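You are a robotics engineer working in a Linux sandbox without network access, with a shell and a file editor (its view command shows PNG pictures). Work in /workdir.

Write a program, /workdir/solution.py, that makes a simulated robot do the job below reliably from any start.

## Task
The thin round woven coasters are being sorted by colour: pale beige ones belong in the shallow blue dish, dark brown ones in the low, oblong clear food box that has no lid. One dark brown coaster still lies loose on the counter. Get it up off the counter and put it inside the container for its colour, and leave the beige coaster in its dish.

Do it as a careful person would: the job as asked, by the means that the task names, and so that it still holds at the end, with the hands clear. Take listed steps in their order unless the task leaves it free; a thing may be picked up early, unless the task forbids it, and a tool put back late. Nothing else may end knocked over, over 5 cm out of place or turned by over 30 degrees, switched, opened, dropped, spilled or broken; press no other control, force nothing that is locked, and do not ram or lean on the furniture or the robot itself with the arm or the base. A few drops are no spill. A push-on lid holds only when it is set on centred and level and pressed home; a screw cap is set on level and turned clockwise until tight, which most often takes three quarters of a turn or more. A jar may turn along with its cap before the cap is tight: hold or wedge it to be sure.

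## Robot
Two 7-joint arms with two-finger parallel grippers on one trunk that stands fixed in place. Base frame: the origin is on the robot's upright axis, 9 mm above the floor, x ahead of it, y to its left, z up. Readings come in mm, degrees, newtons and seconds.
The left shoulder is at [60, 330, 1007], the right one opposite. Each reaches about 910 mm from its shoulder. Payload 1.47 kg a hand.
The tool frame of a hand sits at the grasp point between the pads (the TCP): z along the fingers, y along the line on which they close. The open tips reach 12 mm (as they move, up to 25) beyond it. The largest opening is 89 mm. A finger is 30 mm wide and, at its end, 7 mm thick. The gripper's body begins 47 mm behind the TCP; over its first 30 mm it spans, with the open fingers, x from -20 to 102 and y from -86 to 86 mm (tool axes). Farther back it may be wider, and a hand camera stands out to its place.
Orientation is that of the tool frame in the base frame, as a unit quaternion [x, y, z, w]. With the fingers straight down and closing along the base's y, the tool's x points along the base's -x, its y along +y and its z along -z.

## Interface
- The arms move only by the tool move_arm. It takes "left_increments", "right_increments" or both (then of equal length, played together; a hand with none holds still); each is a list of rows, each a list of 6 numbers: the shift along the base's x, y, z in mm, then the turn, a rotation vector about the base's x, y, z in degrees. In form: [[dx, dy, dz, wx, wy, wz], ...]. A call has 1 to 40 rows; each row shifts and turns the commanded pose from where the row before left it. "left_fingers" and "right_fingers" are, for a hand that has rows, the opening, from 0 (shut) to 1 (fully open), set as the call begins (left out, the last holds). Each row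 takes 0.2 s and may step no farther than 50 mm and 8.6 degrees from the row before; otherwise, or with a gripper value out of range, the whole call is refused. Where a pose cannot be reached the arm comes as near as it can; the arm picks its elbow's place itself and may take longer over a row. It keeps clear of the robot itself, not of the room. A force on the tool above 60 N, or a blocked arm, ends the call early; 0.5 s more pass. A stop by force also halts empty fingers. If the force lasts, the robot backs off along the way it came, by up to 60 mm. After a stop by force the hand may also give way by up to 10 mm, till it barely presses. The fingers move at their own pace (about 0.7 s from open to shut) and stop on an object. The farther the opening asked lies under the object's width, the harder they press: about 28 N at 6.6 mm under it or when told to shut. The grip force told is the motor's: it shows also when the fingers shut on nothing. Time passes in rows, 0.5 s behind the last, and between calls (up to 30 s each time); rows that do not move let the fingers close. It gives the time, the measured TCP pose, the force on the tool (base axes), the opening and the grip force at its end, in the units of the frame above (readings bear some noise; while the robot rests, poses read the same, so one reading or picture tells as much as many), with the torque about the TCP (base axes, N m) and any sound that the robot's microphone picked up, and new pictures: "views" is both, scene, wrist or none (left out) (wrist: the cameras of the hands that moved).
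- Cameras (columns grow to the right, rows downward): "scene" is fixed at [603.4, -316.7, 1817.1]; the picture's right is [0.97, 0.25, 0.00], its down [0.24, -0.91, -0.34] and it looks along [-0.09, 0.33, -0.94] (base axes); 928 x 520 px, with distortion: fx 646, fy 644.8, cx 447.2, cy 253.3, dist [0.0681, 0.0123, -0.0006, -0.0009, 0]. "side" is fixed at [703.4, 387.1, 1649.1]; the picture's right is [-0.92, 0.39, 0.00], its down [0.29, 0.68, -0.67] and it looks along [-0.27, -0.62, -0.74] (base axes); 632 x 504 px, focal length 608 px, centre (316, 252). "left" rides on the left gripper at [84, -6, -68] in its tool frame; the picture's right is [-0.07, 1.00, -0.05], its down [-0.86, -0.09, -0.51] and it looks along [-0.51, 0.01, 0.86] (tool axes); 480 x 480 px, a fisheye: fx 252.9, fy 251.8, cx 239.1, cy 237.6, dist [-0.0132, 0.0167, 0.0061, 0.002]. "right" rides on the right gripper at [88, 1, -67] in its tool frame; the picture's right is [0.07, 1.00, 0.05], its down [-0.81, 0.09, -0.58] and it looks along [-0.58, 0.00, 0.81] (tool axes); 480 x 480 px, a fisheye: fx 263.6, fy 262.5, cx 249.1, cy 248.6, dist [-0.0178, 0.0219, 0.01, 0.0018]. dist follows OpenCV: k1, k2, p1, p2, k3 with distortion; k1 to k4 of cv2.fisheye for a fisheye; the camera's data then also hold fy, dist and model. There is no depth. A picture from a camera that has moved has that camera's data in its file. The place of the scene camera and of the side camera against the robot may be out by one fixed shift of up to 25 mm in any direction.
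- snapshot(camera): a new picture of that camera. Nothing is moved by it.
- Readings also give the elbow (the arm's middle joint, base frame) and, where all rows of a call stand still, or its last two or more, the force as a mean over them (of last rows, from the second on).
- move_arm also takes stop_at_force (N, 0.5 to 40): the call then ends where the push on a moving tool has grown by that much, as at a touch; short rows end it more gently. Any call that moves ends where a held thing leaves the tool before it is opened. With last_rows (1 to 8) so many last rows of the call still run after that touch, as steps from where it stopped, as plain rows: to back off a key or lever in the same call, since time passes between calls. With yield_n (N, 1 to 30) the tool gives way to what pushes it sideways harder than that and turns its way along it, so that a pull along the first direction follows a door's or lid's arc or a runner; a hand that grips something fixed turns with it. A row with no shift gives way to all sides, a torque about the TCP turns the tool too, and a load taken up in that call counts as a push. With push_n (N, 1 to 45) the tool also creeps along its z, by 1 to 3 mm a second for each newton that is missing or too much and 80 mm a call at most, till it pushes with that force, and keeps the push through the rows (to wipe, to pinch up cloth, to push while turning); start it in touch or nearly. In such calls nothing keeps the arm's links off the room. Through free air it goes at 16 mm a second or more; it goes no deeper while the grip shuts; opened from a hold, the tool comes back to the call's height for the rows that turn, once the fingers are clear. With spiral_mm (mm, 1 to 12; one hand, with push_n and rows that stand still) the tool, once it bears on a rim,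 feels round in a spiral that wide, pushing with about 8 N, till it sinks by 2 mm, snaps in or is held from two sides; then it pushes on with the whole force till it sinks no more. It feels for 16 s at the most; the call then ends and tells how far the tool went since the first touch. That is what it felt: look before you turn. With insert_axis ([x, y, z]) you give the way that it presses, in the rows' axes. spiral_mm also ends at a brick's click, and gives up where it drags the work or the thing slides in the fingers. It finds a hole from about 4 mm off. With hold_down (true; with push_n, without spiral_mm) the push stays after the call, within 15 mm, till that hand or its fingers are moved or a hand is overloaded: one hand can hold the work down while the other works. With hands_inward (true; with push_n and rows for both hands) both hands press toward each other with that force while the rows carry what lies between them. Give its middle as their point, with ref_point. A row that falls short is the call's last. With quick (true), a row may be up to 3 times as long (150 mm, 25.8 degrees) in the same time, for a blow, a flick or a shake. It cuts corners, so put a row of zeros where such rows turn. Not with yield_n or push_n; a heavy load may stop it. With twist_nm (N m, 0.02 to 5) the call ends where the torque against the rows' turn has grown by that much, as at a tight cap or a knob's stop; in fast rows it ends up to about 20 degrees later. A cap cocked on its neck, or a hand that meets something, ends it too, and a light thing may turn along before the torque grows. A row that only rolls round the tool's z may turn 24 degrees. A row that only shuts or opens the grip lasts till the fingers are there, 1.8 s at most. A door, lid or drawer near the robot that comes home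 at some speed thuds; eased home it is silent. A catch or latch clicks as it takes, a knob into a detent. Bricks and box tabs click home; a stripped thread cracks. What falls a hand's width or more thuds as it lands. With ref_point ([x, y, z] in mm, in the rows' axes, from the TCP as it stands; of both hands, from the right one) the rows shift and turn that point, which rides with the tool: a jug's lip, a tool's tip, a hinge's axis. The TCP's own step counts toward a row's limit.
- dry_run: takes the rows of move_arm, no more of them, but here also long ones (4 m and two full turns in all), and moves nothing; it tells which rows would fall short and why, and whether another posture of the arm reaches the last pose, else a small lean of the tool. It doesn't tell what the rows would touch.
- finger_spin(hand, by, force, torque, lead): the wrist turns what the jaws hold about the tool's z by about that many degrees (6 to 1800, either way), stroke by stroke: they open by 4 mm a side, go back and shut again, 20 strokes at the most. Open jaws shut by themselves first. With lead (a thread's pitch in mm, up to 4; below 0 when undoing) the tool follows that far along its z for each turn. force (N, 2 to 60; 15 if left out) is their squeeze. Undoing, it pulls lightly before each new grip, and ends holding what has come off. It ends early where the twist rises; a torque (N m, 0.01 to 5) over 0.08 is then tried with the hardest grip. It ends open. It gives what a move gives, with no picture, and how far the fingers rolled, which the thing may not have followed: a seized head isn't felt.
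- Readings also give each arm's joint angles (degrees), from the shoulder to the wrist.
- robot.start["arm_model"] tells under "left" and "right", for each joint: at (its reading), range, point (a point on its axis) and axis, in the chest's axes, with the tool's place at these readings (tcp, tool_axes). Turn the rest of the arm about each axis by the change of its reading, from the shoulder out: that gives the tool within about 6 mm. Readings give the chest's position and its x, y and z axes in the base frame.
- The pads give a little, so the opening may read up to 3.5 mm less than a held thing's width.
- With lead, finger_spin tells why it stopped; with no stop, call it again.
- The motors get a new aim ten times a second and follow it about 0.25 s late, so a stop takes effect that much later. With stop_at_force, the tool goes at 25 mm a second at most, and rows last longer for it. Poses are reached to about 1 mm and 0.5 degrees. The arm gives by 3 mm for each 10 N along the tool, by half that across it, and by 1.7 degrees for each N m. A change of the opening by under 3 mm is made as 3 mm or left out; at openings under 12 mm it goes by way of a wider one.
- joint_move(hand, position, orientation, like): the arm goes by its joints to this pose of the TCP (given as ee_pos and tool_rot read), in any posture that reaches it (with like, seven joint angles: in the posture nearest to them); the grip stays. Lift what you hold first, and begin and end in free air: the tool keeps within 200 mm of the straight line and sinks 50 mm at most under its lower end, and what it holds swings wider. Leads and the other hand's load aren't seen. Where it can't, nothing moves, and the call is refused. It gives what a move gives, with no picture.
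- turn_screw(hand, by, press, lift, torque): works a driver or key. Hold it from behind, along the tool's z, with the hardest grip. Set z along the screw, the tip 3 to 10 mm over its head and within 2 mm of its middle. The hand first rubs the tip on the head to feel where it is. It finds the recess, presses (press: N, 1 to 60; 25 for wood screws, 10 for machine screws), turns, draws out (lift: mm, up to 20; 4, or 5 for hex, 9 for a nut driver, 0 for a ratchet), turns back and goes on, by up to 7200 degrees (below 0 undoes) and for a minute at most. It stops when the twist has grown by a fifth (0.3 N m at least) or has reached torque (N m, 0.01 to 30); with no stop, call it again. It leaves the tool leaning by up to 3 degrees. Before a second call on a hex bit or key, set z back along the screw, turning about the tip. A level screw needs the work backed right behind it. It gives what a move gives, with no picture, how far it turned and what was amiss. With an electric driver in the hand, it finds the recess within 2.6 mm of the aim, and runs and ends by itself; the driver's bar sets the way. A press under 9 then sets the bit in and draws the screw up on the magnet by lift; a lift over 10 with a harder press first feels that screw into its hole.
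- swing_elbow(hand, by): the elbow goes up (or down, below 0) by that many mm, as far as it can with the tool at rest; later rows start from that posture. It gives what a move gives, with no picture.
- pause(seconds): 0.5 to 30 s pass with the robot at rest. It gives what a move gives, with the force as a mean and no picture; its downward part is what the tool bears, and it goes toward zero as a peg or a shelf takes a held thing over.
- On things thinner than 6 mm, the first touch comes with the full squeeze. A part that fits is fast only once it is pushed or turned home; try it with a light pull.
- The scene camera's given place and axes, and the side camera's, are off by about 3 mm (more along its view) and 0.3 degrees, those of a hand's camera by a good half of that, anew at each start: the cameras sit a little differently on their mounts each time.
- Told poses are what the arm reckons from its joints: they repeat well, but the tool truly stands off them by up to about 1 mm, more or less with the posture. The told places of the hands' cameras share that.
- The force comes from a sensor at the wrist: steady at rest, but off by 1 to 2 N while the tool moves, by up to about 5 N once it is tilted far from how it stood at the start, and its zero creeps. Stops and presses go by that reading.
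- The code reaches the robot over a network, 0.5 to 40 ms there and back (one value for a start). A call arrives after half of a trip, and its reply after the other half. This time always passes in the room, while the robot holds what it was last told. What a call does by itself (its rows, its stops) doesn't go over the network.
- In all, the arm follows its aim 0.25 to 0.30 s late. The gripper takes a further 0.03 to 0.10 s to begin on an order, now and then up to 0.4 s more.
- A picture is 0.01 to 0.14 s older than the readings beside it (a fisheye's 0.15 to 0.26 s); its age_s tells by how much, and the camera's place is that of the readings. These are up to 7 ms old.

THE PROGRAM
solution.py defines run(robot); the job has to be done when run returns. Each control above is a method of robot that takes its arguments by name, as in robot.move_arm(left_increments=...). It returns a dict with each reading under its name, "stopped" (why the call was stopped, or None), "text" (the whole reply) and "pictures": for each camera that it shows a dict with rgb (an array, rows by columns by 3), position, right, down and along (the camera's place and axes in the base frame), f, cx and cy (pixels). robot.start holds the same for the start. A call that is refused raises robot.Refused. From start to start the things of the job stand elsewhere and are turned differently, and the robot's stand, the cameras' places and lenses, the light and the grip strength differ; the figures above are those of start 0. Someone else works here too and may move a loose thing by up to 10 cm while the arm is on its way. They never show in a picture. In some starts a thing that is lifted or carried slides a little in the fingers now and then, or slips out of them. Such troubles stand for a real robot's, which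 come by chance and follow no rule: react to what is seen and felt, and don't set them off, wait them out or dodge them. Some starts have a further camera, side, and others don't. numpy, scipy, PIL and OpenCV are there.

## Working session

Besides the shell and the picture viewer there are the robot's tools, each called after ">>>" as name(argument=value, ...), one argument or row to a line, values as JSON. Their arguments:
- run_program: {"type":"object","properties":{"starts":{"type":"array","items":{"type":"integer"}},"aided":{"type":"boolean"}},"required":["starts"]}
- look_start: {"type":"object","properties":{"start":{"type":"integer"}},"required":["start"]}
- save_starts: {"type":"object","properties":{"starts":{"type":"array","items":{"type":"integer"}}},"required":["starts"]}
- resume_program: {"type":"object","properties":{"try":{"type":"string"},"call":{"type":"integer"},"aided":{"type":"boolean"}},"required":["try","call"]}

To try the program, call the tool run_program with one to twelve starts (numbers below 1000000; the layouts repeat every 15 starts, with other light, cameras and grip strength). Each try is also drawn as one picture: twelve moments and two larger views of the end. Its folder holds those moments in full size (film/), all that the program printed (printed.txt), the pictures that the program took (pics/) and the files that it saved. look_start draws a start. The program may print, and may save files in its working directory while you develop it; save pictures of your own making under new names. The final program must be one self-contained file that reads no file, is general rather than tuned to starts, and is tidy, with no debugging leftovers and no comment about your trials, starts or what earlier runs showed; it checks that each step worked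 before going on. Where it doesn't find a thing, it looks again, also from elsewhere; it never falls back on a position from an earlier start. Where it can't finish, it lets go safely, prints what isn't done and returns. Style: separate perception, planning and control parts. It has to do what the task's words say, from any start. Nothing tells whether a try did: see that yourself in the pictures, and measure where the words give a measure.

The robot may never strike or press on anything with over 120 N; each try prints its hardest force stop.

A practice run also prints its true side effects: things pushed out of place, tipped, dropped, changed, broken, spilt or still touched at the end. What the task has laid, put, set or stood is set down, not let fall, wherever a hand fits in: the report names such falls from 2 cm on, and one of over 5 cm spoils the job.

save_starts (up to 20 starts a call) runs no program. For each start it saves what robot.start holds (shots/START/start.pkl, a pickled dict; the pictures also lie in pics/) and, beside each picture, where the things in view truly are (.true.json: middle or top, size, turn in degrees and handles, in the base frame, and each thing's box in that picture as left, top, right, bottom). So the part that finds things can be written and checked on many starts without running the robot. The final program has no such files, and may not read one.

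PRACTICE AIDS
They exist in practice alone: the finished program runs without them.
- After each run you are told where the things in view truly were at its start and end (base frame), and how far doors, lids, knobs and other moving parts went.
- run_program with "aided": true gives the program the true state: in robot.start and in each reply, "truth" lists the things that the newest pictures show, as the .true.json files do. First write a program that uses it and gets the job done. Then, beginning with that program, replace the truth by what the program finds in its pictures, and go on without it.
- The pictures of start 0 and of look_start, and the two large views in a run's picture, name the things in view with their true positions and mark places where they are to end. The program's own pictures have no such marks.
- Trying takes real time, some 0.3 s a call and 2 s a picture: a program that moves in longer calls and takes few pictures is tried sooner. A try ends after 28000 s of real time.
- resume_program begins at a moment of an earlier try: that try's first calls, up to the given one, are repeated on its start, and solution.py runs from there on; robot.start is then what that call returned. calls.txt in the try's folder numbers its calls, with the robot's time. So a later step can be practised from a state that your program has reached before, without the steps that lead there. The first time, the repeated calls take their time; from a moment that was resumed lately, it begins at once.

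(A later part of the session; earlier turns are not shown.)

```bash
cd /workdir && cp dev/main.py dev/main_v10.py && wc dev/main.py && sed -n 1,420p dev/main.py
```

```text
 1192  6538 56028 dev/main.py
"""Put the loose dark brown coaster into the clear food box.

The coaster is about as wide as the open jaws, and not quite round. The fingertips are set on the
counter beside it, slid over it where it is narrowest, and closed on its edge. The hand then lowers
it into the box with the jaws along the box's length. A coaster that lies too far off or too close
to something else for that is first pushed along the counter to a better place.

Lengths are in mm and angles in degrees, in the base frame unless said otherwise.
"""
import time
from contextlib import suppress
from dataclasses import dataclass, replace
from functools import cached_property
from itertools import product, takewhile

import cv2
import numpy as np
from scipy.optimize import least_squares
from scipy.spatial.transform import Rotation

UP = np.array([0.0, 0.0, 1.0])
LEVEL = 1 - UP

COASTER_RADIUS, COASTER_THICK = 45.0, 6.0
EDGE_RADIUS, EDGE_CORNERS = 44.0, 20       # the coaster's outline as it shows in pictures
RING_RADIUS, RING_CORNERS = 31.8, 24       # the pale ring on its front; its back is plain
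NARROW_EVERY = 22.5                        # the angle between the headings at which it fits in the jaws
BOX_HALF = np.array([80.0, 55.0])          # outside half length and half width
BOX_HEIGHT, BOX_WALL, BOX_FLOOR, BOX_CORNER = 65.0, 3.0, 4.0, 16.0
DISH_HEIGHT, DISH_OVERHANG = 30.0, 12.0    # the rim's height, and how far it juts out past the foot

WORK_AREA = (480.0, 1120.0, -500.0, 600.0)  # x from, x to, y from, y to
WORK_HEIGHTS = np.arange(860.0, 1001.0, 35.0)


def heading(angle):
    """Level unit vector(s) at this angle from the base's x."""
    a = np.radians(angle)
    return np.stack([np.cos(a), np.sin(a), np.zeros_like(a)], -1)


def wrapped(angle, period=360.0):
    return (angle + period / 2) % period - period / 2


def apart(a, b):
    """Distance between two points as seen from above."""
    return np.linalg.norm((a - b)[..., :2], axis=-1)


def best(scored):
    """Of pairs of a score and an option, the option that scores highest; None if there is none."""
    return max(scored, key=lambda pair: pair[0], default=(0, None))[1]


# ------------------------------------------------------------------------------------------
# Perception
# ------------------------------------------------------------------------------------------

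@dataclass(frozen=True, eq=False)
class Box:
    """The food box: the middle of its underside, and the heading of its length."""
    centre: np.ndarray
    yaw: float

    @cached_property
    def axes(self):
        return np.column_stack([heading(self.yaw), heading(self.yaw + 90), UP])

    def outside_by(self, points):
        """How far points lie outside the wall as seen from above; below 0 inside."""
        q = np.abs(((points - self.centre) @ self.axes)[..., :2]) - BOX_HALF + BOX_CORNER
        return np.linalg.norm(np.maximum(q, 0), axis=-1) + np.minimum(q.max(-1), 0) - BOX_CORNER

    def distance(self, points, hollow=False):
        """Distance of points from the box as a block, or from its wall alone."""
        aside = self.outside_by(points)
        if hollow:
            aside = np.maximum(aside, -BOX_WALL - aside)
        above = points[..., 2] - self.centre[2] - BOX_HEIGHT
        return np.hypot(np.maximum(aside, 0), np.maximum(above, 0))

    def holds(self, coaster):
        return self.outside_by(coaster) < -20 and coaster[2] < self.centre[2] + BOX_HEIGHT - 15


class View:
    """A picture with its camera model."""

    def __init__(self, picture, correction=0.0):
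        self.origin = np.array(picture["position"], float) + correction
        u, _, vt = np.linalg.svd(np.array([picture[k] for k in ("right", "down", "along")], float))
        self.axes = u @ vt
        self.focal = np.array([picture["f"], picture.get("fy", picture["f"])], float)
        self.middle = np.array([picture["cx"], picture["cy"]], float)
        self.fisheye = picture.get("model") == "fisheye"
        self.dist = np.r_[np.array(picture.get("dist", []), float), np.zeros(5)][:5]
        rgb = np.asarray(picture["rgb"], np.float32) + 8.0
        self.light = np.log(rgb[..., :2].mean(-1))
        self.blueness = np.log(rgb[..., 2] / rgb[..., 0])
        self.redness = np.log(rgb[..., 0] / rgb[..., 1])

    def project(self, points):
        q = (points - self.origin) @ self.axes.T
        k = self.dist
        if self.fisheye:
            r = np.hypot(q[..., 0], q[..., 1]) + 1e-9
            t = np.arctan2(r, q[..., 2])
            xy = q[..., :2] * (t * np.polyval(np.r_[k[3::-1], 1.0], t * t) / r)[..., None]
            seen = t < 1.0
        else:
            x, y = (q[..., i] / np.maximum(q[..., 2], 1.0) for i in (0, 1))
            r2 = x * x + y * y
            gain = 1 + r2 * (k[0] + r2 * (k[1] + r2 * k[4]))
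            xy = np.stack([x * gain + 2 * k[2] * x * y + k[3] * (r2 + 2 * x * x),
                           y * gain + k[2] * (r2 + 2 * y * y) + 2 * k[3] * x * y], -1)
            seen = r2 < 2.0
        pixels = xy * self.focal + self.middle
        pixels[~seen] = -10.0
        return pixels.astype(np.float32)

    def sample(self, image, points):
        """The image at a two-dimensional array of points; NaN where they are out of view."""
        return cv2.remap(image, self.project(points), None, cv2.INTER_LINEAR,
                         borderMode=cv2.BORDER_CONSTANT, borderValue=np.nan)

    def onto_plane(self, points, anchor, normal):
        """Points moved along their lines of sight onto a plane."""
        rays = points - self.origin
        return self.origin + rays * ((anchor - self.origin) @ normal / (rays @ normal))[..., None]

    def pixel_size(self, point):
        return np.linalg.norm(point - self.origin) / self.focal[0]


def area_around(point, half):
    return (point[0] - half, point[0] + half, point[1] - half, point[1] + half)


def plane_grid(area, z, step):
    x, y = np.meshgrid(np.arange(area[0], area[1], step), np.arange(area[2], area[3], step))
    return np.stack([x, y, np.full_like(x, z)], -1)


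def disc_spokes(normal, count):
    """Unit vectors all round a normal."""
    first = np.cross([0.0, 1.0, 0.0], normal)
    first /= np.linalg.norm(first)
    turn = np.linspace(0, 2 * np.pi, count, endpoint=False)
    return np.outer(np.cos(turn), first) + np.outer(np.sin(turn), np.cross(normal, first))


def crest(response):
    """For each row: the place of its highest hump, as a fractional index, and its height."""
    response = np.nan_to_num(response, nan=-1.0)
    index, height = np.arange(response.shape[1]), response.max(1)
    near = np.abs(index - response.argmax(1)[:, None]) <= 8
    weight = np.maximum(response - 0.5 * height[:, None], 0) * near + 1e-9
    return weight @ index / weight.sum(1), height


def trace_coaster(view, centre, normal, spokes, ringed, span):
    """Follow the coaster's ring or its dark outline within this span of where it is expected.

    Gives for each spoke the radius seen (NaN if none), and the step from the upper face to its level.
    """
    radius, gap, thick = (RING_RADIUS, 16, 0.0) if ringed else (EDGE_RADIUS, 5, COASTER_THICK)
    steps = -thick * np.outer(spokes @ (view.origin - centre) > radius, normal)   # the near, lower edge
    radii = radius + 0.25 * np.arange(-4 * span - gap, 4 * span + gap + 1)
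    lines = (centre + steps)[:, None] + spokes[:, None] * radii[:, None]
    profile = cv2.GaussianBlur(view.sample(np.exp(view.light), lines), (13, 1), 3.0)
    inner, outer = profile[:, :-2 * gap], profile[:, 2 * gap:]
    if ringed:
        place, height = crest(profile[:, gap:-gap] / np.maximum(inner, outer) - 1)
    else:
        place, height = crest((outer - inner) / outer[:, -1:] * (inner[:, :1] < 0.7 * outer[:, -1:]))
    return np.where(height > 0.08, radii[gap] + 0.25 * place, np.nan), steps


def fit_coaster(view, centre, normal, ringed):
    """Fit the coaster near a guess, by its ring or by its dark outline.

    Gives the middle of its upper face, and the share of the circle that fits.
    """
    spokes = disc_spokes(normal, 72)
    radius = RING_RADIUS if ringed else EDGE_RADIUS
    for span in (7.0, 3.0, 2.5):
        radii, steps = trace_coaster(view, centre, normal, spokes, ringed, span)
        seen = np.isfinite(radii)
        if seen.sum() < 24:
            return centre, 0.0
        marks = (centre + steps + spokes * radii[:, None])[seen]

        def misfit(middle):
            anchors = middle + steps[seen]
            return np.linalg.norm(view.onto_plane(marks, anchors, normal) - anchors, axis=1) - radius

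        fit = least_squares(misfit, centre, loss="cauchy", f_scale=0.5, max_nfev=30)
        centre = fit.x
    return centre, np.sum(np.abs(fit.fun) < max(0.6, 0.5 * view.pixel_size(centre))) / len(spokes)


def narrow_heading(view, face):
    """A heading along which the level coaster is narrowest, from the corners of its outline and ring."""
    angles = np.arange(0.0, 360.0, 1.5)
    phases = []
    for ringed, corners in ((False, EDGE_CORNERS), (True, RING_CORNERS)):
        radii, _ = trace_coaster(view, face, UP, heading(angles), ringed, 3.0)
        half_side = len(angles) // (2 * corners)
        bulge = np.clip(radii - (np.roll(radii, half_side) + np.roll(radii, -half_side)) / 2, -0.6, 0.6)
        phases.append(np.angle(np.nansum(bulge * np.exp(1j * corners * np.radians(angles))), deg=True))
    return (2 * phases[0] - phases[1] + 180) / 360 * NARROW_EVERY


def coaster_candidates(view, z, area, ringed, step=2.0):
    """Scored places on a level plane that look like a dark disc, with a pale ring or without."""
    r = np.hypot(*np.meshgrid(*[np.arange(-52, 52.1, step)] * 2))
    disc = r < 52
    template = 0.6 * (r > COASTER_RADIUS) + ringed * np.exp(-0.5 * ((r - RING_RADIUS) / 2.5) ** 2)
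    template = ((template - template[disc].mean()) * disc).astype(np.float32)
    window = (disc / disc.sum()).astype(np.float32)
    grid = plane_grid(area, z, step)
    image = np.nan_to_num(view.sample(view.light, grid) - np.median(view.light))
    image = cv2.GaussianBlur(image, (0, 0), 0.8)
    variance = cv2.filter2D(image * image, -1, window) - cv2.filter2D(image, -1, window) ** 2
    score = cv2.filter2D(image, -1, template) / np.sqrt(
        (np.maximum(variance, 0) + 0.005) * disc.sum() * (template ** 2).sum())
    peaks = (score == cv2.dilate(score, np.ones((15, 15)))) & (score > (0.35 if ringed else 0.6))
    return list(zip(score[peaks], grid[peaks]))


def find_coaster(views, heights, area):
    """The middle of the dark coaster's upper face, or None."""
    for ringed, view in product((True, False), views):
        candidates = [c for z in heights for c in coaster_candidates(view, z, area, ringed)]
        for _, guess in sorted(candidates, key=lambda c: -c[0])[:5]:
            centre, share = fit_coaster(view, guess, UP, ringed)
            if share > 0.6:
                return centre
    return None


def track_coaster(view, centre, normals):
    """The coaster's face and whichever of these normals fits best near a guess, or None."""
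    for ringed in (True, False):
        fits = [(*fit_coaster(view, centre, normal, ringed), normal) for normal in normals]
        found = best((share, (face, normal)) for face, share, normal in fits if share > 0.5)
        if found:
            return found
    return None


def box_silhouette(box, eye):
    """Points and outward normals on the box's outline as seen from the eye.

    A wall seen from outside ends at its foot, one seen from inside at its rim.
    """
    points, normals = [], []
    for axis, sign in product((0, 1), (1, -1)):
        normal = sign * box.axes[:, axis]
        middle = box.centre + BOX_HALF[axis] * normal
        if (eye - middle) @ normal < 0:
            middle = middle + BOX_HEIGHT * UP
        along = np.linspace(-1, 1, 24) * (BOX_HALF[1 - axis] - BOX_CORNER)
        points.append(middle + np.outer(along, box.axes[:, 1 - axis]))
        normals.append(np.tile(normal, (len(along), 1)))
    return np.array(points), np.array(normals)


def wall_marks(view, box, span):
    """Where the clear plastic's blue tint ends near each point of the box's outline.

    Gives the points, by wall, and which of them were seen clear of anything dark or vivid.
    """
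    points, normals = box_silhouette(box, view.origin)
    gap = int(max(4, 3 * view.pixel_size(box.centre)))
    offsets = 0.5 * np.arange(-2 * span - gap, 2 * span + gap + 1)
    lines = points.reshape(-1, 1, 3) + normals.reshape(-1, 1, 3) * offsets[:, None]
    blueness, light = (view.sample(cv2.GaussianBlur(image, (0, 0), 1.0), lines)
                       for image in (view.blueness, view.light))
    place, height = crest(blueness[:, :-2 * gap] - blueness[:, 2 * gap:])
    seen = (height > 0.035) & (height < 0.3) & (light.min(1) > np.percentile(np.nan_to_num(light), 70) - 0.7)
    return points + normals * (offsets[gap] + 0.5 * place).reshape(4, -1, 1), seen.reshape(4, -1)


def fit_box(view, box, height_weight=0.15):
    """Fit the box's outline near a guess: the box, and the share of the outline that fits."""
    for span in (8.0, 5.0, 3.0):
        marks, seen = wall_marks(view, box, span)
        if seen.sum() < 24:
            return box, 0.0
        rays = marks[seen] - view.origin

        def misfit(change):
            points = marks[seen] + rays * change[2] / rays[:, 2:]
            return Box(box.centre + change[:3], box.yaw + change[3]).outside_by(points)

        fit = least_squares(lambda change: np.r_[misfit(change), height_weight * change[2]],
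                            np.zeros(4), loss="cauchy", f_scale=1.0, max_nfev=30)
        box = Box(box.centre + fit.x[:3], box.yaw + fit.x[3])
    return box, np.sum(np.abs(fit.fun[:-1]) < max(1.5, view.pixel_size(box.centre))) / seen.size


def box_candidates(view, z, area, step=2.5):
    """Places and headings, best first, where four edges enclose a paler, bluer patch."""
    middle = np.array([np.mean(area[:2]), np.mean(area[2:])])
    half = np.hypot(area[1] - area[0], area[3] - area[2]) / 2 + 100
    grid = plane_grid(area_around(middle, half), z, step)
    vivid = np.abs(view.blueness - np.median(view.blueness)) > 0.5
    blueness = np.where(vivid, np.nan, view.blueness).astype(np.float32)
    levels = [cv2.GaussianBlur(view.sample(blueness, grid + h * UP), (0, 0), 1.0)
              for h in (0, BOX_HEIGHT)]
    size = len(grid)
    along = np.arange(size) * step - half
    found = []
    for yaw in range(0, 180, 6):
        turn = cv2.getRotationMatrix2D((half / step, half / step), yaw, 1.0)
        turned = [cv2.warpAffine(level, turn, (size, size), borderValue=np.nan) for level in levels]
        eye = turn[:, :2] @ (view.origin[:2] - middle)
        walls = []
        for axis in (0, 1):
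            length = int(2 * (BOX_HALF[1 - axis] - BOX_CORNER) / step)
            drops = [np.roll(level, 2, 1 - axis) - np.roll(level, -2, 1 - axis) for level in turned]
            foot, rim = (cv2.blur(np.nan_to_num(np.clip(drop, -0.1, 0.1)),
                                  (length, 1) if axis else (1, length)) for drop in drops)
            for sign in (1, -1):
                from_outside = np.expand_dims(sign * (eye[axis] - along) > 0, axis)
                walls.append(np.roll(sign * np.where(from_outside, foot, rim),
                                     -sign * round(BOX_HALF[axis] / step), 1 - axis))
        places = np.stack(np.meshgrid(along, along), -1) @ turn[:, :2] + middle
        within = np.all((places > area[::2]) & (places < area[1::2]), axis=-1)
        score = (np.mean(walls, 0) + np.min(walls, 0)) * within
        peak = np.unravel_index(score.argmax(), score.shape)
        found.append((score[peak], Box(np.r_[places[peak], z], float(yaw))))
    return [box for _, box in sorted(found, key=lambda f: -f[0])]


def find_box(view, z, area, *expected, slack=30.0):
    """The share of its outline that fits and the box standing within slack of height z, or (0, None)."""
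    fits = [fit_box(view, guess) for guess in (*expected, *box_candidates(view, z, area)[:5])]
    return max(((share, box) for box, share in fits if share > 0.5 and abs(box.centre[2] - z) < slack),
               key=lambda fit: fit[0], default=(0.0, None))


def track_box(view, box, walls=1):
    """The box, which the hand may half hide, if more than so many walls are where expected; else None."""
    seen, share = fit_box(view, box, height_weight=20.0)
    return seen if 4 * share > walls + 0.12 and apart(seen.centre, box.centre) < 8 else None


def agreed_box(sightings):
    """Of what find_box gave for several views, the box that they support most, or None."""
    found = [(share, box) for share, box in sightings if box]
    return best((share + sum(vote for vote, other in found if apart(other.centre, box.centre) < 45), box)
                for share, box in found)


class Clutter:
    """What else stands on the counter, as maps of the distance to it."""
    STEP = 4.0

    def __init__(self, views, box, coaster):
        self.counter = box.centre[2]
        grid = plane_grid(WORK_AREA, self.counter, self.STEP)
        coaster = box.centre if coaster is None else coaster
        nearby = np.minimum(apart(grid, coaster), apart(grid, box.centre)) < 220
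        bare, red, blue = (np.zeros(grid.shape[:2], bool) for _ in range(3))
        for view in views:
            light, blueness, redness = (self.against_counter(view, image, grid, nearby)
                                        for image in (view.light, view.blueness, view.redness))
            bare |= (light > -0.6) & (np.abs(redness) < 0.1) & (blueness > -0.2) & (blueness < 0.06)
            red |= redness > 0.18
            blue |= self.against_counter(view, view.blueness, grid + 0.9 * DISH_HEIGHT * UP, nearby) > 0.5
        on_counter = np.cumsum(bare, axis=1) * self.STEP > 100
        _, blobs, sizes, _ = cv2.connectedComponentsWithStats(blue.astype(np.uint8))
        to_dish = self.distance_map(blue & (sizes[blobs, cv2.CC_STAT_AREA] * self.STEP ** 2 > 2000), 3)
        unknown = (on_counter & ~bare & (to_dish > 50) & (apart(grid, coaster) > COASTER_RADIUS + 25)
                   & (box.outside_by(grid) > 35))
        self.maps = {"dish": to_dish, "tall": self.distance_map(unknown & red, 7),
                     "doubtful": self.distance_map(unknown, 9)}

    @staticmethod
    def against_counter(view, image, grid, nearby):
        """A colour channel on the grid, less its usual value on the nearby counter."""
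        values = view.sample(cv2.GaussianBlur(image, (0, 0), 1.5), grid)
        usual = values[nearby & np.isfinite(values)]
        return values - (np.median(usual) if len(usual) else np.nan)

    def distance_map(self, mask, least):
        mask = cv2.morphologyEx(mask.astype(np.uint8), cv2.MORPH_OPEN, np.ones((least, least)))
        return np.minimum(cv2.distanceTransform(1 - mask, cv2.DIST_L2, 5), 1000) * self.STEP

    def distance(self, kind, points):
        cells = np.rint((points[..., :2] - WORK_AREA[::2]) / self.STEP).astype(int)
        cells = np.clip(cells, 0, np.array(self.maps[kind].shape[::-1]) - 1)
        aside = self.maps[kind][cells[..., 1], cells[..., 0]]
        height = points[..., 2] - self.counter
        if kind == "dish":
            return np.hypot(aside, np.maximum(height - DISH_HEIGHT - 5, 0))
        return aside - 0.12 * height           # a tall container may widen towards its top


# ------------------------------------------------------------------------------------------
# Planning
# ------------------------------------------------------------------------------------------

SHOULDERS = {"left": np.array([60.0, 330.0, 1007.0]), "right": np.array([60.0, -330.0, 1007.0])}
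UPPER_ARM, FOREARM, FOREARM_KINK, WRIST_OFFSET, TOOL_LENGTH = 298.0, 351.0, 12.7, 76.0, 247.0
SEAT = np.array([-15.0, 0.0, 12.0])        # tool frame: between the corners that take the coaster
OPEN, PINCH, SHUT = 1.0, 0.88, 0.0         # finger openings
SHUT_GROWTH = 13.0                         # how much farther the tips reach when they are shut

HOVER = BOX_HEIGHT + 18.0                  # the lowest point over the counter while travelling
LEAD_IN, GRIP_DEPTH = 32.0, 3.5            # the seat's stroke before and past the coaster's middle
SKIM = 1.0                                 # the tips slide this high, then bear down as far to pinch
FIRM_HOLD, WEAK_HOLD = 10.0, 6.5           # how far the coaster's upper face is over the tips
MOUTH_DEPTH = 22.0                         # the tips have ample play down to this far under the box's rim
PUSH_RUN_UP, PUSH_LENGTH = 16.0, 65.0      # the shut tips' stroke before and past the coaster's edge
PITCHES = np.arange(0.0, 46.0, 5.0)
ROCK_PITCHES = np.arange(-5.0, 61.0, 5.0)
```

```bash
cd /workdir && sed -n 420,860p dev/main.py
```

```text
ROCK_PITCHES = np.arange(-5.0, 61.0, 5.0)
PUSH_PITCHES = (15.0, 25.0, 35.0, 45.0, 50.0, 55.0)

LEAST_REACH = 10.0                         # stretch that the arm keeps in reserve
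LEAST_ROOM, LEAST_PLAY = 6.0, 3.0          # clearance on the counter, and inside the box
MOST_FALL = 30.0                           # of the coaster's middle, when it is let go at a slant
MOST_TWIST = 130.0                         # of the hand against the arm's heading

# Leaning tips have less hold on a thin edge: pitches, and what they take off a plan's score.
LEAN_COST = ((0, 15, 35, 55), (1, 0, 1.5, 14))
# Taken across its corners, the coaster doesn't go fully between the jaws.
WIDE_COST = 15.0


def block(x, y, z, step):
    """Points that fill a block with these ranges."""
    ticks = [np.linspace(low, high, int(np.ceil((high - low) / step)) + 1) for low, high in (x, y, z)]
    return np.stack(np.meshgrid(*ticks), -1).reshape(-1, 3)


def finger_backs(tip, heights, half_spans):
    """Points on the outside of both fingers, from half their span at heights over the tips."""
    return np.array([[x, side * np.interp(height, heights, half_spans), tip - height]
                     for x, side, height in product((-15.5, 0, 15.5), (1, -1), np.arange(0, 90, 2.0))])


OPEN_FINGERS = finger_backs(SEAT[2], (0, 21, 41, 51, 61, 70), (52, 59, 59, 69, 77, 86))
SHUT_FINGERS = finger_backs(SEAT[2] + SHUT_GROWTH, (0, 35, 70), (10, 20, 55))
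BODY = np.vstack([block((-20, 20), (-55, 55), (-77, -47), 10),       # palm
                  block((64, 104), (-24, 24), (-110, -47), 10),      # camera
                  block((-45, 45), (-55, 55), (-250, -90), 30)])     # wrist


@dataclass(frozen=True, eq=False)
class Pose:
    """A hand's pose. Its camera points along yaw, and its fingers lean that way by pitch."""
    seat: np.ndarray
    yaw: float
    pitch: float
    roll: float = 0.0

    DOWNWARD = np.diag([1.0, -1.0, -1.0])

    @classmethod
    def of_tool(cls, tcp, rotation, near_yaw):
        yaw, roll, pitch = Rotation.from_matrix(rotation @ cls.DOWNWARD).as_euler("ZXY", degrees=True)
        return cls(tcp + rotation @ SEAT, near_yaw + wrapped(yaw - near_yaw), -pitch, roll)

    @cached_property
    def rotation(self):
        turn = Rotation.from_euler("ZXY", [self.yaw, self.roll, -self.pitch], degrees=True)
        return turn.as_matrix() @ self.DOWNWARD

    @property
    def tcp(self):
        return self.seat - self.rotation @ SEAT

    def to_base(self, points):
        return self.tcp + points @ self.rotation.T

    def to_tool(self, points):
        return (points - self.tcp) @ self.rotation

    def shifted(self, shift):
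        return replace(self, seat=self.seat + shift)

    def at_height(self, z):
        return replace(self, seat=np.r_[self.seat[:2], z])

    def towards(self, other, share):
        return Pose(*(a + share * (b - a) for a, b in zip(
            (self.seat, self.yaw, self.pitch, self.roll), (other.seat, other.yaw, other.pitch, other.roll))))

    def steps_to(self, other, step):
        """Evenly spaced poses up to the other one, no more than this step and 8 degrees apart."""
        turn = abs(other.yaw - self.yaw) + abs(other.pitch - self.pitch) + abs(other.roll - self.roll)
        count = int(max(np.linalg.norm(other.seat - self.seat) / step, turn / 8)) + 1
        return [self.towards(other, done / count) for done in range(1, count + 1)]

    def angle_to(self, other):
        return np.degrees(Rotation.from_matrix(other.rotation @ self.rotation.T).magnitude())


def bearing(hand, point):
    """Heading of a point from that hand's shoulder."""
    x, y, _ = point - SHOULDERS[hand]
    return np.degrees(np.arctan2(y, x))


def shoulder_to_wrist(hand, pose):
    axis = pose.rotation[:, 2]
    flange = pose.tcp - TOOL_LENGTH * axis - SHOULDERS[hand]
    aside = flange - (flange @ axis) * axis
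    return flange - WRIST_OFFSET * aside / np.linalg.norm(aside)


def spare_reach(hand, pose):
    """How much farther the arm could stretch at this pose."""
    return UPPER_ARM + FOREARM - np.linalg.norm(shoulder_to_wrist(hand, pose))


def wrist_bend(hand, pose):
    """How far the hand bends down from the forearm, with the elbow up; the wrist may flip below 0."""
    wrist = shoulder_to_wrist(hand, pose)
    span, axis = np.linalg.norm(wrist), pose.rotation[:, 2]
    at_wrist = np.arccos(np.clip((FOREARM ** 2 + span ** 2 - UPPER_ARM ** 2) / (2 * FOREARM * span), -1, 1))
    hand_slope = np.arctan2(-axis[2], axis[:2] @ wrist[:2] / np.linalg.norm(wrist[:2]))
    return np.degrees(hand_slope - at_wrist + np.arcsin(wrist[2] / span)) - FOREARM_KINK


def rest_pose(hand, swing=0.0):
    """In front of the shoulder and clear of the counter, with the camera overlooking it."""
    return Pose(SHOULDERS[hand] + 370 * heading(swing) + 200 * UP, swing, 55.0)


@dataclass(frozen=True, eq=False)
class Load:
    """The coaster as it sits in the fingers: its upper face's middle and normal in the tool frame."""
    face: np.ndarray
    normal: np.ndarray

    @classmethod
    def taken_at(cls, grasp):
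        face = grasp.seat + GRIP_DEPTH * heading(grasp.yaw) + (COASTER_THICK - 0.5) * UP
        return cls(grasp.to_tool(face), UP @ grasp.rotation)

    @property
    def hold(self):
        """How far the coaster could slide before it leaves the fingers."""
        return (self.face - SEAT) @ self.normal

    @cached_property
    def front(self):
        """Points on the fingers and on both edges of the coaster."""
        edge = self.face + COASTER_RADIUS * disc_spokes(self.normal, 36)
        return np.vstack([OPEN_FINGERS, edge, edge - COASTER_THICK * self.normal])


@dataclass(frozen=True, eq=False)
class Planner:
    """Chooses poses and routes for one hand and one state of the counter."""
    hand: str
    box: Box
    clutter: Clutter
    counter: float
    narrow: float                          # a heading along which the coaster is narrowest
    least_x: float                         # the counter is known to reach this near to the robot
    misses: tuple                          # poses from which earlier attempts came to nothing
    front: np.ndarray                      # tool frame: points on the fingers and on what they hold
    margin: float = LEAST_ROOM

    def shape(self, poses):
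        points = np.vstack([self.front, BODY])
        return np.vstack([pose.to_base(points) for pose in poses])

    def room(self, poses):
        """The hand's least distance from the clutter seen, and from what may be there."""
        points = self.shape(poses)
        dish, tall, doubtful = (self.clutter.distance(kind, points).min()
                                for kind in ("dish", "tall", "doubtful"))
        return min(dish, tall), doubtful

    def above(self, pose):
        """The pose at travelling height over a low one, leaning outward if the arm needs that."""
        outward = heading(bearing(self.hand, pose.seat) - pose.yaw)
        for lean in (0, 3, 6, 9, 12):
            high = replace(pose, pitch=pose.pitch + lean * outward[0], roll=pose.roll + lean * outward[1])
            high = high.shifted((self.counter + HOVER - high.to_base(self.front)[:, 2].min()) * UP)
            if spare_reach(self.hand, high) > LEAST_REACH + 5:
                break
        return high

    def lookout(self, point, yaw=None):
        """A pose with the camera over the point, or as near to that as the arm can go."""
        facing = bearing(self.hand, point)
        yaw = facing if yaw is None else yaw
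        for back, pitch in product(np.arange(0.0, 300.0, 20.0), (15.0, 25.0, 35.0)):
            seat = point - (100 - pitch) * heading(yaw) - back * heading(facing)
            pose = self.above(Pose(seat, yaw, pitch)).shifted(10 * UP)
            if spare_reach(self.hand, pose) > LEAST_REACH and self.room([pose])[0] > self.margin:
                return pose
        return rest_pose(self.hand)

    def route(self, start, goal):
        """Waypoints to the goal, bowed towards the robot where tall things call for it."""
        enough = min(20, self.room([start, goal])[0] - 2)

        def room(path):
            poses = [a.towards(b, share) for a, b in zip([start] + path, path)
                     for share in np.linspace(0, 1, 9)]
            return min(enough, self.room(poses)[0])

        middle = start.towards(goal, 0.5)
        return max([[goal]] + [[middle.shifted([-bow, 0, 0]), goal] for bow in (40, 80, 120)], key=room)

    def merit(self, poses):
        """How well the arm can work at these poses, coming from above; None if it can't."""
        first = poses[0]
        reach = min(spare_reach(self.hand, pose) for pose in poses)
        twist = abs(first.yaw - bearing(self.hand, first.seat))
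        if reach < LEAST_REACH or twist > MOST_TWIST:
            return None
        bend = min(wrist_bend(self.hand, pose) for pose in poses)
        room, doubtful = self.room(poses + [self.above(first)])
        if bend < 0 or room < self.margin:
            return None
        tried = sum(apart(miss.seat, first.seat) < 25 and miss.angle_to(first) < 20 for miss in self.misses)
        ease = 0.1 * min(reach, 45) + 0.3 * min(bend, 20) - 0.03 * twist
        return min(room, 25) + 0.4 * min(doubtful, 20) + ease - 12 * tried

    def strokes(self, candidates):
        """Of strokes of poses low over the counter, those that keep clear of everything, scored."""
        for stroke in candidates:
            merit = self.merit(stroke)
            room = 0 if merit is None else self.box.distance(self.shape(stroke)).min()
            if room >= self.margin:
                yield merit + min(room, 20) - np.interp(stroke[0].pitch, *LEAN_COST), stroke

    def grasps(self, coaster):
        """Scored poses at which the fingertips come down beside the coaster."""
        middle = np.r_[coaster[:2], self.counter]
        facing = bearing(self.hand, middle)
        yaws = facing + wrapped(self.narrow - facing, NARROW_EVERY) + NARROW_EVERY * np.arange(-6, 6.1, 0.5)
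        strokes = ([Pose(middle + ahead * heading(yaw), yaw, pitch) for ahead in (LEAD_IN, -GRIP_DEPTH)]
                   for yaw, pitch in product(yaws, PITCHES))
        return [(score - WIDE_COST * (abs(wrapped(grasp.yaw - self.narrow, NARROW_EVERY)) > 1), grasp)
                for score, (grasp, _) in self.strokes(strokes)]

    def rocking(self, pose):
        """The two poses, leaning less and more than this one, between which the hand is free to rock."""
        def free(pitch):
            return any(self.strokes([[replace(pose, pitch=pitch)]]))

        sides = ROCK_PITCHES[ROCK_PITCHES < pose.pitch][::-1], ROCK_PITCHES[ROCK_PITCHES > pose.pitch]
        return [replace(pose, pitch=[pose.pitch, *takewhile(free, side)][-1]) for side in sides]

    def lowered(self, pose, load):
        """Scored poses, turned like this one, with hand and coaster centred low in the box.

        The score weighs the play to the walls against the gap to the floor.
        """
        pose = replace(pose, seat=self.box.centre)
        everything = pose.to_base(np.vstack([load.front, BODY]))
        local = (pose.to_base(load.front) - self.box.centre) @ self.box.axes
        for gap in np.arange(1.0, 20.0, 1.5):
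            lift = BOX_FLOOR + gap - local[:, 2].min()
            fall = pose.to_base(load.face)[2] + lift - self.box.centre[2] - BOX_FLOOR - COASTER_THICK
            inside = local[local[:, 2] + lift < BOX_HEIGHT + 2, :2]
            shift = self.box.axes @ np.r_[-(inside.min(0) + inside.max(0)) / 2, lift]
            play = self.box.distance(everything + shift, hollow=True).min()
            if play >= LEAST_PLAY and fall <= MOST_FALL:
                yield min(play, 6.5) - 0.4 * fall, pose.shifted(shift)

    def releases(self, load=None):
        """Scored poses at which to let go in the box; the coaster is level unless its seat is given."""
        facing = bearing(self.hand, self.box.centre)
        for side, pitch, roll in product((90, -90), PITCHES, (0.0, 4.0, 8.0, 14.0, 20.0, 26.0)):
            twist = wrapped(self.box.yaw + side - facing)
            pose = Pose(self.box.centre, facing + twist, pitch, -np.sign(twist) * roll)
            if spare_reach(self.hand, pose) < LEAST_REACH or abs(twist) > MOST_TWIST:
                continue
            fit, low = max(self.lowered(pose, load or Load.taken_at(pose)),
                           key=lambda pair: pair[0], default=(0, None))
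            merit = self.merit([low]) if low else None
            if merit is not None:
                yield merit + 3 * fit, low

    @cached_property
    def level_releases(self):
        return list(self.releases())

    def transfers(self, coaster):
        """Grasps, scored together with each release that can follow them."""
        grasps = self.grasps(coaster) if self.level_releases else []
        for (first, grasp), (second, release) in product(grasps, self.level_releases):
            tilt = abs(release.pitch - grasp.pitch)
            if tilt <= 20:
                yield first + second - 0.1 * tilt - 0.02 * abs(release.yaw - grasp.yaw), grasp

    def beside_box(self, start, release):
        """Where the coaster is last clear of the box on its way there, turned as far as the arm allows."""
        way = [release] + release.steps_to(start, 10)
        last = next((pose for pose in way if self.box.outside_by(pose.seat) > COASTER_RADIUS + 15), start)
        turned = (self.above(replace(pose, seat=last.seat)) for pose in way)
        return next((pose for pose in turned if self.merit([pose]) is not None), self.above(last))

    def way_in(self, release):
        """Poses over the release: at travelling height, a little lower, and inside the box's mouth."""
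        high = self.above(release)
        to_mouth = high.seat[2] - self.counter - BOX_HEIGHT + MOUTH_DEPTH
        return [high.towards(release, min(down / (high.seat[2] - release.seat[2]), 1))
                for down in (0, 5, to_mouth)]

    def pushes(self, coaster, way):
        """Scored pairs of poses between which the shut tips push the coaster this way by its edge."""
        edge = np.r_[coaster[:2], self.counter] - COASTER_RADIUS * heading(way)
        facing = bearing(self.hand, edge)
        tips = (Pose(edge, facing + wrapped(way + 180 + turn - facing), pitch)
                for turn, pitch in product(np.arange(-90.0, 91.0, 10.0), PUSH_PITCHES))
        strokes = ([tip.shifted(ahead * heading(way) - SHUT_GROWTH * tip.rotation[:, 2])
                    for ahead in np.linspace(-PUSH_RUN_UP, PUSH_LENGTH, 4)] for tip in tips)
        for score, (start, *_, end) in replace(self, front=SHUT_FINGERS, margin=2.0).strokes(strokes):
            yield score - 8 * heading(start.yaw) @ heading(way), (start, end)

    def gaps(self, places):
        """The room that a coaster would have round it at these places."""
        return np.min([self.box.outside_by(places), self.clutter.distance("tall", places),
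                       self.clutter.distance("dish", places) + DISH_OVERHANG], axis=0) - COASTER_RADIUS


def push_ways(planners, coaster):
    """Headings that are free to push the coaster along, best first for taking it where it ends up."""
    scored, least_x = [], planners[0].least_x
    for way in np.arange(0.0, 360.0, 10.0):
        path = coaster + np.outer(np.linspace(0, PUSH_LENGTH, 8), heading(way))
        gaps = planners[0].gaps(path)
        if gaps.min() >= min(gaps[0], 0) - 3 and path[-1, 0] >= least_x - 1:
            prospect = max((score for planner in planners for score, _ in planner.transfers(path[-1])),
                           default=-50)
            scored.append((prospect + 0.5 * min(gaps[-1], 40) - 0.3 * np.linalg.norm(path[-1, :2]), way))
    return [way for _, way in sorted(scored, reverse=True)]


# ------------------------------------------------------------------------------------------
# Control
# ------------------------------------------------------------------------------------------

class GiveUp(Exception):
    """The job can't be finished; the text tells why."""


class Arm:
    """One arm with its gripper and camera."""
    MOST_ROWS = 40
    CAMERA_LAG = 0.26                      # seconds

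    def __init__(self, robot, hand):
        self.robot, self.hand, self.reading = robot, hand, robot.start
        model = robot.start["arm_model"][hand]
        self.twist_sign = -np.sign(np.dot(model["axis"][6], model["tool_axes"][2]))
        self.easy_joints = np.multiply(self.read("joint angles"), [1, 1, 0, 1, 0, 1, 0])
        self.camera_correction = np.zeros(3)   # tool frame
        self.load = None

    def read(self, name):
        return self.reading[f"{self.hand}_{name}"]

    @property
    def pose(self):
        tcp = np.array(self.read("ee_pos"), float)
        near_yaw = bearing(self.hand, tcp) + 0.5 * self.twist_sign * self.read("joint angles")[6]
        return Pose.of_tool(tcp, Rotation.from_quat(self.read("tool_rot")).as_matrix(), near_yaw)

    @property
    def holding(self):
        return self.read("width") > 82 and self.read("finger_force") > 6

    @property
    def wrist_flipped(self):
        joints = self.read("joint angles")
        return abs(joints[4]) > 100 or joints[5] < 0

    @property
    def front(self):
        if self.load:
            return self.load.front
        return OPEN_FINGERS if self.read("width") > 45 else SHUT_FINGERS

    def play(self, rows, **options):
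        self.reading = self.robot.move_arm(
            **{f"{self.hand}_increments": np.asarray(rows, float).tolist()}, **options)

    def move(self, *path, step=30.0, **options):
        """Go straight from pose to pose, with these options of move_arm; tells if the hand got there."""
        poses = [self.pose]
        for goal in path:
            poses += poses[-1].steps_to(goal, step)
        rows = [np.r_[b.tcp - a.tcp, Rotation.from_matrix(b.rotation @ a.rotation.T).as_rotvec(degrees=True)]
                for a, b in zip(poses, poses[1:])]
        for first in range(0, len(rows), self.MOST_ROWS):
            self.play(rows[first:first + self.MOST_ROWS], **options)
            if not self.settles_at(poses[min(first + self.MOST_ROWS, len(rows))]):
                return False
        return True

    def settles_at(self, aim):
        """Whether the hand comes to rest at this pose; it is given a moment if it still lags."""
        def within(error):
            return np.linalg.norm(self.pose.seat - aim.seat) < error and self.pose.angle_to(aim) < error

        if not (self.reading["stopped"] or within(1.5)):
            self.play(np.zeros((1, 6)))
        return not self.reading["stopped"] and within(3.5)

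    def unwind(self):
        """Bring the joints back to an easy posture; the hand must be in free air."""
        pose = self.pose
        self.reading = self.robot.joint_move(
            hand=self.hand, position=pose.tcp.tolist(), like=self.easy_joints.tolist(),
            orientation=Rotation.from_matrix(pose.rotation).as_quat().tolist())

    def touch_down(self, pose):
        """Come down onto a surface expected at this pose; tells if it was met within 12 mm of there."""
        return (self.move(pose.shifted(12 * UP), stop_at_force=4)
                and not self.move(pose.shifted(-12 * UP), step=2, stop_at_force=3))

    def set_fingers(self, opening):
        self.play(np.zeros((4, 6)), **{f"{self.hand}_fingers": opening})
        self.load = None

    def work_in(self, pose, rocking):
        """Rock about a pose on the counter, whose push on the coaster's edges walks it up the pads."""
        for _ in range(4):
            rocked = self.move(pose, *rocking, *rocking, pose, pose.shifted(8 * UP), stop_at_force=25)
            self.look_at_load()
            if not (rocked and self.holding) or self.load.hold > FIRM_HOLD:
                return

    def let_go(self):
        """Open the jaws. The coaster can stay wedged in them, so feel for it from a little higher up."""
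        low = self.pose
        for _ in range(5):
            self.set_fingers(OPEN)
            self.move(low.shifted(9 * UP))
            self.set_fingers(PINCH)
            if not self.holding:
                self.set_fingers(OPEN)
                return
            self.move(low.shifted(2 * UP))
        self.set_fingers(OPEN)
        raise GiveUp("it won't come out of the fingers")

    def look(self):
        time.sleep(self.CAMERA_LAG)
        picture = self.robot.snapshot(camera=self.hand)["pictures"][self.hand]
        return View(picture, self.pose.rotation @ self.camera_correction)

    def correct_camera(self, view, error):
        """Take an error of measurement out of this view and out of all later ones."""
        view.origin -= error
        self.camera_correction -= error @ self.pose.rotation
```

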